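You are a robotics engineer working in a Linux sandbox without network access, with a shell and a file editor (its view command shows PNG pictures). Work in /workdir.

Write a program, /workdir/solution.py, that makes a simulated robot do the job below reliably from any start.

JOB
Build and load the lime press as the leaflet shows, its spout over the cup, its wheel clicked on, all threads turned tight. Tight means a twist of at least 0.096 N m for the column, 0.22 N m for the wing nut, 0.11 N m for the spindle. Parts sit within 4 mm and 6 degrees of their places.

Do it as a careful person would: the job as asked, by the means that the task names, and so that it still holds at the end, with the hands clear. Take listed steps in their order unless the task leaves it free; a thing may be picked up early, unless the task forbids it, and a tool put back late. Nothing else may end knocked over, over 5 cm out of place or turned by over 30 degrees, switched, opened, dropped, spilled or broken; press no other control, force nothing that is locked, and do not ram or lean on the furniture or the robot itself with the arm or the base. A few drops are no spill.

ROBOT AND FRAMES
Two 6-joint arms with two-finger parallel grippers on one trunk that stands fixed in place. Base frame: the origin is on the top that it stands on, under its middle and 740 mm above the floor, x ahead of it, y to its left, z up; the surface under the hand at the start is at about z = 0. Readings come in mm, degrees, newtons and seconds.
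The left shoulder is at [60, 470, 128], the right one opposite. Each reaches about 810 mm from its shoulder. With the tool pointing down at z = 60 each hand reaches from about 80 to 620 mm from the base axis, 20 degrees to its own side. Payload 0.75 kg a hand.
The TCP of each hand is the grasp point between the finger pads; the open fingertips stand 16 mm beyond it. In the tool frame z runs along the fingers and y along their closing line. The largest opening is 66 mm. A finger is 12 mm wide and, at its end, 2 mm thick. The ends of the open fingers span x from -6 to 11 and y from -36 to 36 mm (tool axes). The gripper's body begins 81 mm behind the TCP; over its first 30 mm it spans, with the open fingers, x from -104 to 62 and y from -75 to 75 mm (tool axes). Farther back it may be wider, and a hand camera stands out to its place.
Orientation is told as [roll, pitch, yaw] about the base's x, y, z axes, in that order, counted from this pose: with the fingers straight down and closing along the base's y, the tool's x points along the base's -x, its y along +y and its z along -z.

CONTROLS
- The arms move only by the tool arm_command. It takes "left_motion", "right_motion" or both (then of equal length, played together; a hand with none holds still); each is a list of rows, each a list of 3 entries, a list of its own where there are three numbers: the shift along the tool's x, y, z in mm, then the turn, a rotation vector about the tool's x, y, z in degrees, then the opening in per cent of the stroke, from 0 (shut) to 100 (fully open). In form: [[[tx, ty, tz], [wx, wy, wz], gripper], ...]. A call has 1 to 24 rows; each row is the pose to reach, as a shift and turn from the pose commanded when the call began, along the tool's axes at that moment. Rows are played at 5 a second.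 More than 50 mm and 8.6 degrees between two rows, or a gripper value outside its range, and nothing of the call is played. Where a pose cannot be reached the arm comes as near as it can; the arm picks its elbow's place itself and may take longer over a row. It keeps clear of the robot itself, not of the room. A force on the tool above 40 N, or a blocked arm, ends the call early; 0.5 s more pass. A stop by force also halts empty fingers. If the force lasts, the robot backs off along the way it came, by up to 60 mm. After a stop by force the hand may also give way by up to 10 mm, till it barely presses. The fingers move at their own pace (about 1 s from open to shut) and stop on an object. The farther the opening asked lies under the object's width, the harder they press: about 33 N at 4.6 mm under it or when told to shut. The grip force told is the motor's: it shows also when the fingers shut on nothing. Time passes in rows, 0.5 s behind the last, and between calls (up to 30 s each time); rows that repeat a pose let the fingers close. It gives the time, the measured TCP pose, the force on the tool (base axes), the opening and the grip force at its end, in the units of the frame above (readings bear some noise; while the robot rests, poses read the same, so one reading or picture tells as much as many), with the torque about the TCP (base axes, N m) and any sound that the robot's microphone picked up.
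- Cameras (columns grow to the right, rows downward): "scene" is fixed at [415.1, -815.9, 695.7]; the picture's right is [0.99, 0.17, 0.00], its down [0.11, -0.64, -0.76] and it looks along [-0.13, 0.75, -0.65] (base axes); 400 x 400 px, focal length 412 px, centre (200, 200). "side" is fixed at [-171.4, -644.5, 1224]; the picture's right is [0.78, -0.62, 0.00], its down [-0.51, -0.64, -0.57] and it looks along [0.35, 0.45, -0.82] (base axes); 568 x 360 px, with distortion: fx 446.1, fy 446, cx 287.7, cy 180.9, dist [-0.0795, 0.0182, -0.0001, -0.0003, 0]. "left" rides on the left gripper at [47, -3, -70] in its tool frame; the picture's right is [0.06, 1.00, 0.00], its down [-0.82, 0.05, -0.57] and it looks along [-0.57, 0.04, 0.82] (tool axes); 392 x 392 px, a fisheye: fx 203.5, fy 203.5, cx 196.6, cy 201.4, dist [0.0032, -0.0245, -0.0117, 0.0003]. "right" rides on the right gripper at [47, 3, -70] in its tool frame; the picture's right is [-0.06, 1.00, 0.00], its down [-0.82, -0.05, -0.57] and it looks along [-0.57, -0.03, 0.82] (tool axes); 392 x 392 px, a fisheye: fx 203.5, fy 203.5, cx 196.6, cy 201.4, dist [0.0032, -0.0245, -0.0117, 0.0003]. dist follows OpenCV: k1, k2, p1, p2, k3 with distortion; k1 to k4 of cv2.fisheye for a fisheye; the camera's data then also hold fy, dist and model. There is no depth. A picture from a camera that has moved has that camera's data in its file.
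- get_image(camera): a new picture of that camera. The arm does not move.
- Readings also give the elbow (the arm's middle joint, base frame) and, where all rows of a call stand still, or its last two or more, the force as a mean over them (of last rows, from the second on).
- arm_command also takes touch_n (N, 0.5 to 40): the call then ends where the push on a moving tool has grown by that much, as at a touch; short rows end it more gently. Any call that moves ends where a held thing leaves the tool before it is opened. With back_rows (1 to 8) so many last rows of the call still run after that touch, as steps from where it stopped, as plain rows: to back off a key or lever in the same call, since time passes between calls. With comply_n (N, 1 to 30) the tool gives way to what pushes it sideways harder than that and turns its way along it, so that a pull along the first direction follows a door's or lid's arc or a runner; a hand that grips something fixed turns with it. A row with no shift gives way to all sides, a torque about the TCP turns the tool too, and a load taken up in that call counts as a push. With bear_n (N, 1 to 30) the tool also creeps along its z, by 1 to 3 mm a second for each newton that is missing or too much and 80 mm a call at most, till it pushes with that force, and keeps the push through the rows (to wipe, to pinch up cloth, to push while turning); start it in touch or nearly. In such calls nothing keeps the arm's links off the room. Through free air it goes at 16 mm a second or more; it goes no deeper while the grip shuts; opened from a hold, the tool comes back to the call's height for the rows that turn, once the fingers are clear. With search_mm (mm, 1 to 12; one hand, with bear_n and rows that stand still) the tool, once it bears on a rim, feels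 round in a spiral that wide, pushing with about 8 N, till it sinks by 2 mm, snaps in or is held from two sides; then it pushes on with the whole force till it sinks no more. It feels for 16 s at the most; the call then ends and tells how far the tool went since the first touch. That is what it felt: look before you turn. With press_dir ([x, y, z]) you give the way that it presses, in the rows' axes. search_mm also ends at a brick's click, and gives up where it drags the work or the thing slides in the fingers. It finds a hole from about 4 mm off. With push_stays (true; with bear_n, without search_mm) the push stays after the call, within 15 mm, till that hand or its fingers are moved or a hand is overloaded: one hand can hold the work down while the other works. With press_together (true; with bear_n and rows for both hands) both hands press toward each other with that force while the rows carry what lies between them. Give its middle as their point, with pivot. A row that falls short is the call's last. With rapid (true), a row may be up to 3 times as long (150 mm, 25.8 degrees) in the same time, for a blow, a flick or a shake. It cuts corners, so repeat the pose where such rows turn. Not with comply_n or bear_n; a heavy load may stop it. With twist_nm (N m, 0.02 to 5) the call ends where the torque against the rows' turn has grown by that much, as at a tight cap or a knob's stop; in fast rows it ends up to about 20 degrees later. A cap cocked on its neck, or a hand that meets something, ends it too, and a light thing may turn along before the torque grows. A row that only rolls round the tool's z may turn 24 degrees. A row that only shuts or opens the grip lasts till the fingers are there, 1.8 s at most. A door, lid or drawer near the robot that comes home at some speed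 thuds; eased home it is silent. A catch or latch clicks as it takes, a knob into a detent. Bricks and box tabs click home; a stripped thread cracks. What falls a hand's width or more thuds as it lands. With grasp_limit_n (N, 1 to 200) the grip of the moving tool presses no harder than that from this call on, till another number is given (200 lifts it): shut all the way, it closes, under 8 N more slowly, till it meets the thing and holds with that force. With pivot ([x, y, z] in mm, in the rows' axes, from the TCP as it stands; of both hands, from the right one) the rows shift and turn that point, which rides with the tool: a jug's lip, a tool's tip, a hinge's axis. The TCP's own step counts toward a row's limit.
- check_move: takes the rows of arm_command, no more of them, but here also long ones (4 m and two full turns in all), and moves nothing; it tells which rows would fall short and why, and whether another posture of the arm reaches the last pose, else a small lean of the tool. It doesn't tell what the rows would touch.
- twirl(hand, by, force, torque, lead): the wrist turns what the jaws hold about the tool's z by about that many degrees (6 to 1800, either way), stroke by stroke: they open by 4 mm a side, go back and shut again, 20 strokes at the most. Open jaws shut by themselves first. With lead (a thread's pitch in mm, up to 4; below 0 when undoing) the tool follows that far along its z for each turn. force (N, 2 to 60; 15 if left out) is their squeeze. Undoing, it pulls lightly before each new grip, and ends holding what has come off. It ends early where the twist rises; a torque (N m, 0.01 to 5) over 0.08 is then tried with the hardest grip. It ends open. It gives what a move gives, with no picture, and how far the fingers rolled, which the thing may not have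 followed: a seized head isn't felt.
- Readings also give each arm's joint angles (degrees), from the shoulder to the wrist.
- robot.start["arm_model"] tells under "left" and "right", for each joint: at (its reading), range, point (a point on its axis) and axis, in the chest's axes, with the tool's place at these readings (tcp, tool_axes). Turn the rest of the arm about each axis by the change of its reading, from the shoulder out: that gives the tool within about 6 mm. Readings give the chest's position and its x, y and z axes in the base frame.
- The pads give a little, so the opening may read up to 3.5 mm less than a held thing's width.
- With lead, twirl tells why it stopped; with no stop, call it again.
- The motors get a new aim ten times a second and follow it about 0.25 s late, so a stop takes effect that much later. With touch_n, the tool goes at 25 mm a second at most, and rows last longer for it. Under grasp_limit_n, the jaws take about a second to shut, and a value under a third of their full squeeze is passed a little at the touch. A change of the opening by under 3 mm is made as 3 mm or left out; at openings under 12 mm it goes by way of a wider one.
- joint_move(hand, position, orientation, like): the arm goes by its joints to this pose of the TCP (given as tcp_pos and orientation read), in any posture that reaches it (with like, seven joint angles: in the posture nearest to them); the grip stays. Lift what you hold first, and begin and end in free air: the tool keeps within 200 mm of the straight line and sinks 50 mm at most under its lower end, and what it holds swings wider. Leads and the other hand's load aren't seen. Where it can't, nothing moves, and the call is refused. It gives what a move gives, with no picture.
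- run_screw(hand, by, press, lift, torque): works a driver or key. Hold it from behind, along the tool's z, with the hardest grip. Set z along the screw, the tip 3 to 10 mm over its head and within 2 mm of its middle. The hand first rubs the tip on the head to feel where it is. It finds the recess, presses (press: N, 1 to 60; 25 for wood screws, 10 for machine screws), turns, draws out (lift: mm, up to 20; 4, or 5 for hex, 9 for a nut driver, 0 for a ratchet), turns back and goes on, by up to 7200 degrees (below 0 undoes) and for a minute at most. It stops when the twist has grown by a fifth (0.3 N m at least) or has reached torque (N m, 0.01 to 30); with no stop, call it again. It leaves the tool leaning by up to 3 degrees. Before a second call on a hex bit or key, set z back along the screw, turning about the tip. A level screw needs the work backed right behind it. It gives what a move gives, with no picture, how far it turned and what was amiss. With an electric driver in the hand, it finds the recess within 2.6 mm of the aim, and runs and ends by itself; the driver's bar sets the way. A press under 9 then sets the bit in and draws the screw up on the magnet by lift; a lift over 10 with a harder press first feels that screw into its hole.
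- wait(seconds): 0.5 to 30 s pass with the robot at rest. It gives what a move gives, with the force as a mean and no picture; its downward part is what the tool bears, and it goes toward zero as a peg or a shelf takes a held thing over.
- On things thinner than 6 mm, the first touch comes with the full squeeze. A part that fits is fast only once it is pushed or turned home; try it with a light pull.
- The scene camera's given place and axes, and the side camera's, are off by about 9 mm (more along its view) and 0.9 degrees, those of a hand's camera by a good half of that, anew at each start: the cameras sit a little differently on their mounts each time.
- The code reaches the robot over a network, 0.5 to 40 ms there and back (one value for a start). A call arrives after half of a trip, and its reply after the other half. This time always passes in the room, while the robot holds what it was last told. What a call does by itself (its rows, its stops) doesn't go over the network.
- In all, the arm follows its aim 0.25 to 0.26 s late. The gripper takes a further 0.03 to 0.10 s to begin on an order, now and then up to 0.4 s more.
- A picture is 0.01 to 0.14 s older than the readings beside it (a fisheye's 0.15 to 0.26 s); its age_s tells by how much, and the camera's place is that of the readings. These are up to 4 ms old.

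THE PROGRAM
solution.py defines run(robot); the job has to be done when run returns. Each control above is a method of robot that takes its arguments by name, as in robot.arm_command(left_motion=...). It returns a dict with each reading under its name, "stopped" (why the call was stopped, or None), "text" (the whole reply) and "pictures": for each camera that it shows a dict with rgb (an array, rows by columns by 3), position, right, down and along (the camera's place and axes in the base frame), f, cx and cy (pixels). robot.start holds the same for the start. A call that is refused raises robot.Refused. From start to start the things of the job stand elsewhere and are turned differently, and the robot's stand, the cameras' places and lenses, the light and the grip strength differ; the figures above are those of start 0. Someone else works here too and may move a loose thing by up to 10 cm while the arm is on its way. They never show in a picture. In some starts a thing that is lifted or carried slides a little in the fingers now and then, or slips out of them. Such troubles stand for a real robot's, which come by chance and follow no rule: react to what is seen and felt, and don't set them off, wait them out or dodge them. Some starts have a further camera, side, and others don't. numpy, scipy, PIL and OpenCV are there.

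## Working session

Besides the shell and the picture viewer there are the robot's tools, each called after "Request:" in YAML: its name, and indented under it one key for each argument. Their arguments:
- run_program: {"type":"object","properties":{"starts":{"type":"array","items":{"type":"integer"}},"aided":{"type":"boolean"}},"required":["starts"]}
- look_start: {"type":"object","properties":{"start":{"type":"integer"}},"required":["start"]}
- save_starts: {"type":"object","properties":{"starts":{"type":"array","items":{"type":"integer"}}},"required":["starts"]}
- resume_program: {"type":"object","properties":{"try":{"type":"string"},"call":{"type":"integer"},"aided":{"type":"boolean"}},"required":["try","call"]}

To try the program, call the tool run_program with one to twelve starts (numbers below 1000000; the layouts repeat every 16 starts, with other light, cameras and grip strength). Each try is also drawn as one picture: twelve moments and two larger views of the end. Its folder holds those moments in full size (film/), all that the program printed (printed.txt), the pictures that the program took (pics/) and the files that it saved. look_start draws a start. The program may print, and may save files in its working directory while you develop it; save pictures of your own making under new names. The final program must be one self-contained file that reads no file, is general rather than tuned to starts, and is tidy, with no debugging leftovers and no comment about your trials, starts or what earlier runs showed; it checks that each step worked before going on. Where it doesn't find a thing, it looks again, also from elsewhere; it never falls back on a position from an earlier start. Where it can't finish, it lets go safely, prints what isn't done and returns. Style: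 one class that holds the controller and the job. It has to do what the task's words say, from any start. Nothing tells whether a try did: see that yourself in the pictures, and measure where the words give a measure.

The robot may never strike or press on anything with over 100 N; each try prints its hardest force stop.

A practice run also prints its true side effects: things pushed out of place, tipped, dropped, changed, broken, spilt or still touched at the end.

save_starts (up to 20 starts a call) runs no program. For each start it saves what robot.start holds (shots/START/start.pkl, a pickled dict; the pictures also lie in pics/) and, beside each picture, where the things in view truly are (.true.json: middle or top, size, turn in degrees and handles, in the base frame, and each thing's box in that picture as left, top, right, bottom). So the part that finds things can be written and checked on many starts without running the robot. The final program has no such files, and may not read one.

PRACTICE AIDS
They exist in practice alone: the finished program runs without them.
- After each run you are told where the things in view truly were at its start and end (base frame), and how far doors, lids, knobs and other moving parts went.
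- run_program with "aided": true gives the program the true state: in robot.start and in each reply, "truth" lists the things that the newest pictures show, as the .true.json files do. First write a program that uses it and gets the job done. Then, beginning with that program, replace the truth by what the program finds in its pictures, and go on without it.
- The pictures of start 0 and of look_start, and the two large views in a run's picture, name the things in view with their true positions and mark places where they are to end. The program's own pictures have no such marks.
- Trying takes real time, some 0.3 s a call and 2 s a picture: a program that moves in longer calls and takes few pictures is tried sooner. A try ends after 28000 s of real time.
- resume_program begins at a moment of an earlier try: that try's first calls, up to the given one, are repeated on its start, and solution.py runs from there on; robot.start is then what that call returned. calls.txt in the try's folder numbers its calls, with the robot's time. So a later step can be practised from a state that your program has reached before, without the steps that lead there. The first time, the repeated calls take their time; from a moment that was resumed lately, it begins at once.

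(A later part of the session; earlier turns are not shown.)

```bash
cd /workdir && ls src && wc -l src/*.py && cat build.sh
```

```text
a_geom.py
b_vision.py
c_parts.py
d_search.py
m_motion.py
n_sight.py
o_stock.py
p_hand.py
q_set.py
r_turn.py
s_job.py
x_dbg.py
z_run.py
   148 src/a_geom.py
   266 src/b_vision.py
   171 src/c_parts.py
   303 src/d_search.py
   213 src/m_motion.py
   127 src/n_sight.py
    39 src/o_stock.py
   260 src/p_hand.py
   149 src/q_set.py
   144 src/r_turn.py
    91 src/s_job.py
    60 src/x_dbg.py
     4 src/z_run.py
  1975 total
#!/bin/bash
# build.sh [experiment file [try:call ...]]
cd /workdir; if [ -n "$1" ]; then cat src/[a-w]_*.py src/x_dbg.py $1 > solution.py; else cat src/[a-w]_*.py src/z_*.py > solution.py; fi
for a in "${@:2}"; do python3 -c "
import pickle,base64
t,n='$a'.split(':'); n=int(n); T=float([l for l in open('runs/%s/calls.txt'%t) if l.split()[:1]==[str(n)]][0].split()[1])
print('RESUME.append((%r,%d,%r))'%(T,n,base64.b64encode(pickle.load(open('runs/%s/states.pkl'%t,'rb'))[n])))" >> solution.py; done
python3 -m py_compile solution.py
```

```bash
cd /workdir && cat src/a_geom.py src/b_vision.py
```

```text
"""Builds and loads the lime press with two arms, guided by the hand cameras."""
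import contextlib
import itertools
from types import SimpleNamespace as Data

import cv2
import numpy as np
from scipy.spatial import ConvexHull

HANDS = ("left", "right")
OPEN = 66.0
DEBUG = True
X, Y, Z = np.eye(3)


# ---------------------------------------------------------------- poses (4 x 4, mm, degrees)

def unit(v):
    v = np.asarray(v, float)
    return v / (np.linalg.norm(v, axis=-1, keepdims=True) + 1e-12)


def norm(v):
    return float(np.linalg.norm(v))


def turn(vector):
    return cv2.Rodrigues(np.radians(np.asarray(vector, float)))[0]


def turn_vector(rotation):
    return np.degrees(cv2.Rodrigues(np.ascontiguousarray(rotation))[0].ravel())


def turn_onto(a, b):
    """The shortest turn that takes direction a to direction b."""
    axis = np.cross(a, b)
    return turn(unit(axis) * np.degrees(np.arctan2(norm(axis), np.dot(a, b))))


def angle(a, b):
    return float(np.degrees(np.arctan2(norm(np.cross(a, b)), np.dot(a, b))))


def heading(v):
    return float(np.degrees(np.arctan2(v[1], v[0])))


def wrap(degrees, period=360):
    return (degrees + period / 2) % period - period / 2


def pose(position=(0, 0, 0), rotation=np.eye(3)):
    result = np.eye(4)
    result[:3, :3], result[:3, 3] = rotation, position
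    return result


def inverse(frame):
    return pose(-frame[:3, :3].T @ frame[:3, 3], frame[:3, :3].T)


def place(frame, points):
    return np.asarray(points, float) @ frame[:3, :3].T + frame[:3, 3]


def moved(frame, shift):
    return pose(frame[:3, 3] + shift, frame[:3, :3])


def nudged(frame, step):
    """The frame shifted by step[:3] and turned about its origin by step[3:], in outer axes."""
    return pose(frame[:3, 3] + step[:3], turn(step[3:]) @ frame[:3, :3])


def difference(frame, other):
    """The step that nudges other onto frame."""
    return np.r_[frame[:3, 3] - other[:3, 3], turn_vector(frame[:3, :3] @ other[:3, :3].T)]


def swung(frame, centre, vector):
    rotation = turn(vector)
    return pose(centre + rotation @ (frame[:3, 3] - centre), rotation @ frame[:3, :3])


DOWN = np.diag([-1.0, 1.0, -1.0])


def tool_axes(yaw, lean=0.0):
    """Fingers down and closing level; a positive lean points them forward, away from the camera."""
    return turn(Z * yaw) @ turn(-Y * lean) @ DOWN


# ---------------------------------------------------------------- the arms

UPPER_ARM, FOREARM, HAND_LENGTH = np.array([60.0, 0.0, 300.0]), 300.3, 199.8
WRIST_TO_TOOL = np.array([[0.0, 0.0, 1.0], [0.0, 1.0, 0.0], [-1.0, 0.0, 0.0]])
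JOINT_PLAY = np.array([0.27, 0.55, 0.52, 0.2, 0.22, 0.36])
JOINT_LIMITS = np.array([[-170, -98, 24, -120, 18, -168], [170, 66, 172, 120, 121, 168]])


def arm_frames(shoulder, q):
    """Elbow, wrist, joint axes and tool pose for six joint angles (counted as on the right arm)."""
    waist = turn(Z * q[0])
    upper = waist @ turn(Y * q[1])
    fore = upper @ turn(Y * (q[2] - 90))
    rolled = fore @ turn(X * q[3])
    hand = rolled @ turn(Y * q[4])
    elbow = shoulder + upper @ UPPER_ARM
    wrist = elbow + fore[:, 0] * FOREARM
    axes = np.array([Z, waist[:, 1], waist[:, 1], fore[:, 0], rolled[:, 1], hand[:, 0]])
    return elbow, wrist, axes, pose(wrist + hand[:, 0] * HAND_LENGTH, hand @ turn(X * q[5]) @ WRIST_TO_TOOL)


def forward(shoulder, q):
    return arm_frames(shoulder, q)[3]


def joints_for(shoulder, tool):
    """Joint angles for a tool pose; beyond the reach the arm comes out straight."""
    wrist = tool[:3, 3] - HAND_LENGTH * tool[:3, 2] - shoulder
    upper, bend = norm(UPPER_ARM), np.degrees(np.arctan2(UPPER_ARM[0], UPPER_ARM[2]))
    span = np.clip(norm(wrist), 20, upper + FOREARM - 1e-6)
    at_shoulder = np.degrees(np.arccos((upper ** 2 + span ** 2 - FOREARM ** 2) / (2 * upper * span)))
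    at_elbow = np.degrees(np.arccos((upper ** 2 + FOREARM ** 2 - span ** 2) / (2 * upper * FOREARM)))
    q = [heading(wrist), angle(wrist, Z) - at_shoulder - bend, 180 - at_elbow + bend]
    m = (turn(Z * q[0]) @ turn(Y * (q[1] + q[2] - 90))).T @ tool[:3, :3] @ WRIST_TO_TOOL.T
    hand = [np.arctan2(m[1, 0], -m[2, 0]), np.arccos(np.clip(m[0, 0], -1, 1)), np.arctan2(m[0, 1], m[0, 2])]
    return np.r_[q, np.degrees(hand)]


def reach_to_spare(shoulder, tool):
    """How far a pose is from the end of the arm's reach (mm) or of a joint's range (degrees)."""
    q = joints_for(shoulder, tool)
    stretch = 603 - norm(tool[:3, 3] - HAND_LENGTH * tool[:3, 2] - shoulder)
    return min(stretch, np.delete(q - JOINT_LIMITS[0], 2).min(), (JOINT_LIMITS[1] - q).min())


def sag(shoulder, q):
    """How far the command has to lead each joint to carry the arm's own weight."""
    elbow, wrist, axes, tool = arm_frames(shoulder, q)
    hand = place(tool, [-10, 0, -110])

    def lever(joint, pivot, mass):
        return axes[joint] @ np.cross(mass - pivot, -Z) / 300

    return -np.array([0, 0.2 * lever(1, shoulder, elbow) + 0.42 * lever(1, shoulder, hand),
                      0.52 * lever(2, elbow, hand), lever(3, wrist, hand), 0.75 * lever(4, wrist, hand), 0])


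# ---------------------------------------------------------------- solids and their outlines

def circle(radius, z, centre=(0, 0), count=40):
    a = np.linspace(0, 2 * np.pi, count, endpoint=False)
    return np.c_[centre[0] + radius * np.cos(a), centre[1] + radius * np.sin(a), np.full(count, float(z))]


def solid(*corners):
    corners = np.vstack(corners).astype(float)
    faces = np.unique(np.round(ConvexHull(corners).equations, 5), axis=0)
    return Data(corners=corners, centre=corners.mean(0), faces=faces, low=corners.min(0), high=corners.max(0),
                hollow=None)


def cylinder(radius, low, high, centre=(0, 0)):
    count = 40 if radius > 12 else 24
    radius *= 1 + 3.3 / count ** 2
    return solid(circle(radius, low, centre, count), circle(radius, high, centre, count))


def box(xs, ys, zs):
    return solid(list(itertools.product(xs, ys, zs)))


def hull(corners, eye):
    """Those corners that make the outline of a convex solid, in order."""
    rays = unit(corners - eye)
    mean = unit(rays.mean(0))
    for _ in range(20):
        worst = np.argmin(rays @ mean)
        if rays[worst] @ mean > 0.05:
            break
        mean = unit(mean + 0.2 * rays[worst])
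    local = rays @ turn_onto(Z, mean + 1e-6 * X)
    flat = local[:, :2] / np.maximum(local[:, 2:], 0.01)
    return corners[cv2.convexHull(flat.astype(np.float32), returnPoints=False).ravel()]


def line_edges(chain, inside, eye, closed=True, spacing=0.011):
    """Samples along a chain of points, each as (point, point further on, point on the inner side)."""
    chain = np.vstack([chain, chain[:1]]) if closed else np.asarray(chain, float)
    run = np.r_[0, np.cumsum(np.linalg.norm(np.diff(unit(chain - eye), axis=0), axis=1) + 1e-9)]
    count = max(3, int(run[-1] / spacing))
    at = (np.arange(count) + 0.5) * run[-1] / count
    piece = np.searchsorted(run, at) - 1
    along = chain[piece + 1] - chain[piece]
    points = chain[piece] + along * ((at - run[piece]) / (run[piece + 1] - run[piece]))[:, None]
    return np.stack([points, points + 0.3 * unit(along), points + 0.3 * unit(inside - points)], 1)


def hidden(points, eye, body):
    """Whether the solid lies between the eye and each point."""
    start = body.faces[:, :3] @ eye + body.faces[:, 3] + 0.15
    slope = (points - eye) @ body.faces[:, :3].T
    cross = -start / np.where(np.abs(slope) < 1e-9, 1e-9, slope)
    enter = np.where(slope < 0, cross, 0).max(1)
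    leave = np.where(slope >= 0, cross, 1).min(1)
    return enter < leave


def gleam(form, eye, up, spacing=0.011):
    """The edges of the bands in which a round steel shape mirrors what is above it, and so looks grey."""
    pieces = []
    for body in form.solids:
        normal, ray = unit(body.corners * [1, 1, 0]), unit(body.corners - eye)
        facing = (ray * normal).sum(1, keepdims=True)
        lit = body.corners[(facing[:, 0] < 0.1) & ((ray - 2 * facing * normal) @ up > -0.1)]
        lit = lit if len(lit) > 3 else body.corners
        edges = line_edges(hull(lit, eye), lit.mean(0), eye, spacing=spacing)
        for other in form.solids:
            if other is not body:
                edges = edges[~hidden(edges[:, 0], eye, other)]
        pieces.append(edges)
    return np.vstack(pieces)


def outline(form, eye, spacing=0.011):
    """The visible edges of a shape: the outlines of its solids, its upper rims and the floor of its hollow."""
    pieces = []
    for body in form.solids:
        edges = line_edges(hull(body.corners, eye), body.centre, eye, spacing=spacing)
        for other in form.solids:
            if other is not body:
                edges = edges[~hidden(edges[:, 0], eye, other)]
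        pieces.append(edges)
    for rim in form.rims:
        if eye[2] - rim[0, 2] > 0.15 * norm(eye - rim.mean(0)):
            edges = line_edges(rim, rim.mean(0), eye, spacing=spacing)
            for body in form.solids:
                edges = edges[~hidden(edges[:, 0] + Z * 0.1, eye, body)]
            on_outline = np.linalg.norm(edges[:, None, 0] - np.vstack(pieces)[:, 0], axis=2).min(1, initial=99.0)
            pieces.append(edges[on_outline > 0.55 * spacing * norm(eye - rim.mean(0))])
    if form.hollow and eye[2] > form.hollow[2] + 10:
        radius, floor, top = form.hollow
        edges = line_edges(circle(radius, floor), Z * floor, eye, spacing=spacing)
        at_top = edges[:, 0] + (eye - edges[:, 0]) * (top - floor) / (eye[2] - floor)
        pieces.append(edges[np.hypot(*at_top[:, :2].T) < radius - 1.5])
    return np.vstack(pieces)


# ---------------------------------------------------------------- pictures

def to_pixels(lens, points):
    """Pixels of points given in the axes of a fisheye camera."""
    off_axis = np.hypot(points[..., 0], points[..., 1]) + 1e-9
    theta = np.minimum(np.arctan2(off_axis, points[..., 2]), 1.35)
    k, t = lens.dist, theta * theta
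    scale = lens.f * theta * (1 + t * (k[0] + t * (k[1] + t * (k[2] + t * k[3])))) / off_axis
    return points[..., :2] * scale[..., None] + lens.centre


def pixel_rays(lens, pixels):
    flat = (np.asarray(pixels, float) - lens.centre) / lens.f
    radius = np.linalg.norm(flat, axis=-1, keepdims=True) + 1e-9
    k, grid = lens.dist, np.linspace(0, 1.35, 200)
    t = grid * grid
    theta = np.interp(radius, grid * (1 + t * (k[0] + t * (k[1] + t * (k[2] + t * k[3])))), grid)
    return np.concatenate([flat / radius * np.sin(theta), np.cos(theta)], -1)


def project(view, points):
    return to_pixels(view.lens, (points - view.camera[:3, 3]) @ view.camera[:3, :3])


def sample(image, pixels, outside=0):
    flat = np.ascontiguousarray(pixels.reshape(-1, 2), np.float32)
    padded = np.zeros((-(-len(flat) // 1024) * 1024 or 1024, 2), np.float32)
    padded[:len(flat)] = flat
    values = cv2.remap(image, padded.reshape(-1, 1024, 2), None, cv2.INTER_LINEAR, borderValue=outside)
    return values.reshape(-1, *image.shape[2:])[:len(flat)].reshape(*pixels.shape[:-1], *image.shape[2:])


def paint(mask, lens, seen_at, solids):
    """Marks where solids appear, given their frame in the camera's axes."""
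    for body in solids:
        corners = place(seen_at, body.corners)
        if corners[:, 2].max() > 5:
            rim = line_edges(hull(corners, np.zeros(3)), corners.mean(0), np.zeros(3), spacing=0.03)[:, 0]
            cv2.fillPoly(mask, [np.round(to_pixels(lens, rim) * 8).astype(np.int32)], 1, shift=3)
    return mask


def grown(mask, pixels):
    return cv2.dilate(mask, cv2.getStructuringElement(cv2.MORPH_ELLIPSE, (2 * pixels + 1,) * 2))


def edge_hits(lens, image, blocked, edges, reach):
    """Looks across each edge sample for the picture's edge: place, outward normal and weight.

    In an image of one channel only a fall from the inside outward counts.
    """
    pixels = to_pixels(lens, edges)
    at, along = pixels[:, 0], unit(pixels[:, 1] - pixels[:, 0])
    normal = along[:, ::-1] * [1, -1]
    normal *= np.where(((pixels[:, 2] - at) * normal).sum(1) > 0, -1, 1)[:, None]
    steps = np.arange(-np.ceil(2 * reach) - 2, np.ceil(2 * reach) + 2.1) / 2
    line = at[:, None] + steps[:, None] * normal[:, None]
    profile = sum(sample(image, line + side * along[:, None]) for side in (-1, 0, 1)) / 3
    fall = profile[:, :-2] - profile[:, 2:]
    fall = np.linalg.norm(fall, axis=2) if fall.ndim == 3 else fall
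    steps, rows = steps[1:-1], np.arange(len(at))
    peak = (fall[:, 1:-1] >= fall[:, :-2]) & (fall[:, 1:-1] >= fall[:, 2:])
    best = np.argmax(fall[:, 1:-1] * peak * np.exp(-0.7 * (steps[1:-1] / reach) ** 2), 1) + 1
    left, top, right = fall[rows, best - 1], fall[rows, best], fall[rows, best + 1]
    offset = steps[best] + 0.25 * np.clip((right - left) / (2 * top - left - right + 1e-6), -2, 2)
    found = at + normal * offset[:, None]
    seen = (sample(blocked, at, 1) == 0)
    weight = np.clip(top - 0.3, 0, 1) * peak[rows, best - 1] * seen * (sample(blocked, found, 1) == 0)
    return found, normal, weight, seen


def fit(sights, frames_of, information, reaches, start=None):
    """Finds the parameters that lay model edges on picture edges, under a prior around zero.

    Each sight has lens, image, blocked and edges(eye); frames_of(x) gives the model's frame in
    the camera's axes for each of them.
    """
    x = np.zeros(len(information)) if start is None else start.copy()
    posterior, support, count = information, 0.0, 0
    for reach in reaches:
        frames = frames_of(x)
        shifted = [frames_of(x + 0.01 * axis) for axis in np.eye(len(x))]
        slopes, gaps, weights, seen = [], [], [], []
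        for index, (sight, frame) in enumerate(zip(sights, frames)):
            edges = sight.edges(inverse(frame)[:3, 3])
            found, normal, weight, shown = edge_hits(sight.lens, sight.image, sight.blocked, place(frame, edges), reach)
            points = np.array([place(each[index], edges[:, 0]) for each in [frames] + shifted])
            gap = ((to_pixels(sight.lens, points) - found) * normal).sum(2)
            slopes.append((gap[1:] - gap[0]).T * 100)
            gaps.append(gap[0]), weights.append(weight), seen.append(shown)
        slope, gap, weight, seen = np.vstack(slopes), np.hstack(gaps), np.hstack(weights), np.hstack(seen)
        step, noise = np.zeros(len(x)), max(0.9, reach / 2.5)
        for scale in np.geomspace(reach, max(0.45, reach / 6), 6):
            trust = weight / (1 + ((gap + slope @ step) / scale) ** 2) ** 1.5 / noise ** 2
            posterior = information + slope.T @ (slope * trust[:, None])
            step = -np.linalg.solve(posterior, slope.T @ (gap * trust) + information @ x)
        x = x + step
        count = int(seen.sum())
        support = float((np.minimum(2 * weight, 1) * (np.abs(gap + slope @ step) < 0.8)).sum() / max(count, 1))
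    return Data(x=x, information=posterior, support=support, count=count)


def colour_image(rgb):
    return 6 * np.log(cv2.GaussianBlur(rgb.astype(np.float32), (0, 0), 0.7) + 40)


def edge_field(image):
    """Strength and direction of the edges in an image, the direction as a doubled angle."""
    across, down = (cv2.Sobel(image, -1, *order, scale=0.125) for order in ((1, 0), (0, 1)))
    field = np.dstack([(across ** 2 - down ** 2).sum(2), (2 * across * down).sum(2)])
    strength = np.linalg.norm(field, axis=2, keepdims=True) + 1e-6
    return cv2.GaussianBlur(field / strength * np.clip(np.sqrt(strength) - 0.15, 0, 0.8), (0, 0), 0.8)


def red_image(rgb):
    r, g, b = cv2.split(cv2.GaussianBlur(rgb.astype(np.float32), (0, 0), 0.7))
    return 9 * (r - 2 * g + b) / (cv2.GaussianBlur(r, (0, 0), 4) + 80)


def grey_image(rgb):
    red, _, blue = cv2.split(np.log(cv2.GaussianBlur(rgb.astype(np.float32), (0, 0), 0.8) + 10))
    return 8 * (blue - red)


def slope_field(image):
    """The direction in which an image of one channel rises, shortened where it barely does."""
    image = cv2.GaussianBlur(image, (0, 0), 1.0)
    field = np.dstack([cv2.Sobel(image, -1, *order, scale=0.125) for order in ((1, 0), (0, 1))])
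    return field / np.maximum(np.linalg.norm(field, axis=2, keepdims=True), 0.3)


def dark_image(rgb):
    return -colour_image(rgb.max(2))


FINGER_OUTLINE = np.array([[21, 25.7, -45.8], [8.85, 0.2, 14.2], [-1, 0.1, 14.2], [-23.7, 6.1, -49.8]])


def finger_edges(width):
    pieces = []
    for side in (-1, 1):
        corners = (FINGER_OUTLINE + Y * width / 2) * [1, side, 1]
        inside = np.array([4, side * (width / 2 + 3), -8])
        for first, low, high, count in ((0, 0.25, 0.95, 12), (1, 0.15, 0.85, 4), (2, 0.04, 0.7, 12)):
            along = corners[first + 1] - corners[first]
            points = corners[first] + np.linspace(low, high, count)[:, None] * along
            pieces.append(np.stack([points, points + 0.3 * unit(along), points + 0.3 * unit(inside - points)], 1))
    return np.vstack(pieces)


def gripper_mask(lens, mount, width, size):
    """Where the gripper itself, or the rim of the lens, fills a hand camera's picture."""
    mask = np.ones(size, np.uint8)
    cv2.circle(mask, tuple(np.round(lens.centre).astype(int).tolist()), int(1.1 * lens.f), 0, -1)
    mask[int(lens.centre[1] + 0.58 * lens.f):] = 1
    mask[:2] = mask[:, :2] = mask[:, -2:] = 1
    for side in (-1, 1):
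        corners = (FINGER_OUTLINE + Y * width / 2) * [1, side, 1]
        rim = np.vstack([np.linspace(a, b, 8) for a, b in zip(corners, corners[1:])])
        rim = to_pixels(lens, place(inverse(mount), rim))
        far = lens.centre[0] + side * size[1]
        rim = np.vstack([[[far, rim[2, 1] - 12], rim[2] + [side * 25, -8]], rim[2:], [[far, size[0] * 2]]])
        cv2.fillPoly(mask, [np.round(rim).astype(np.int32)], 1)
    return mask
```

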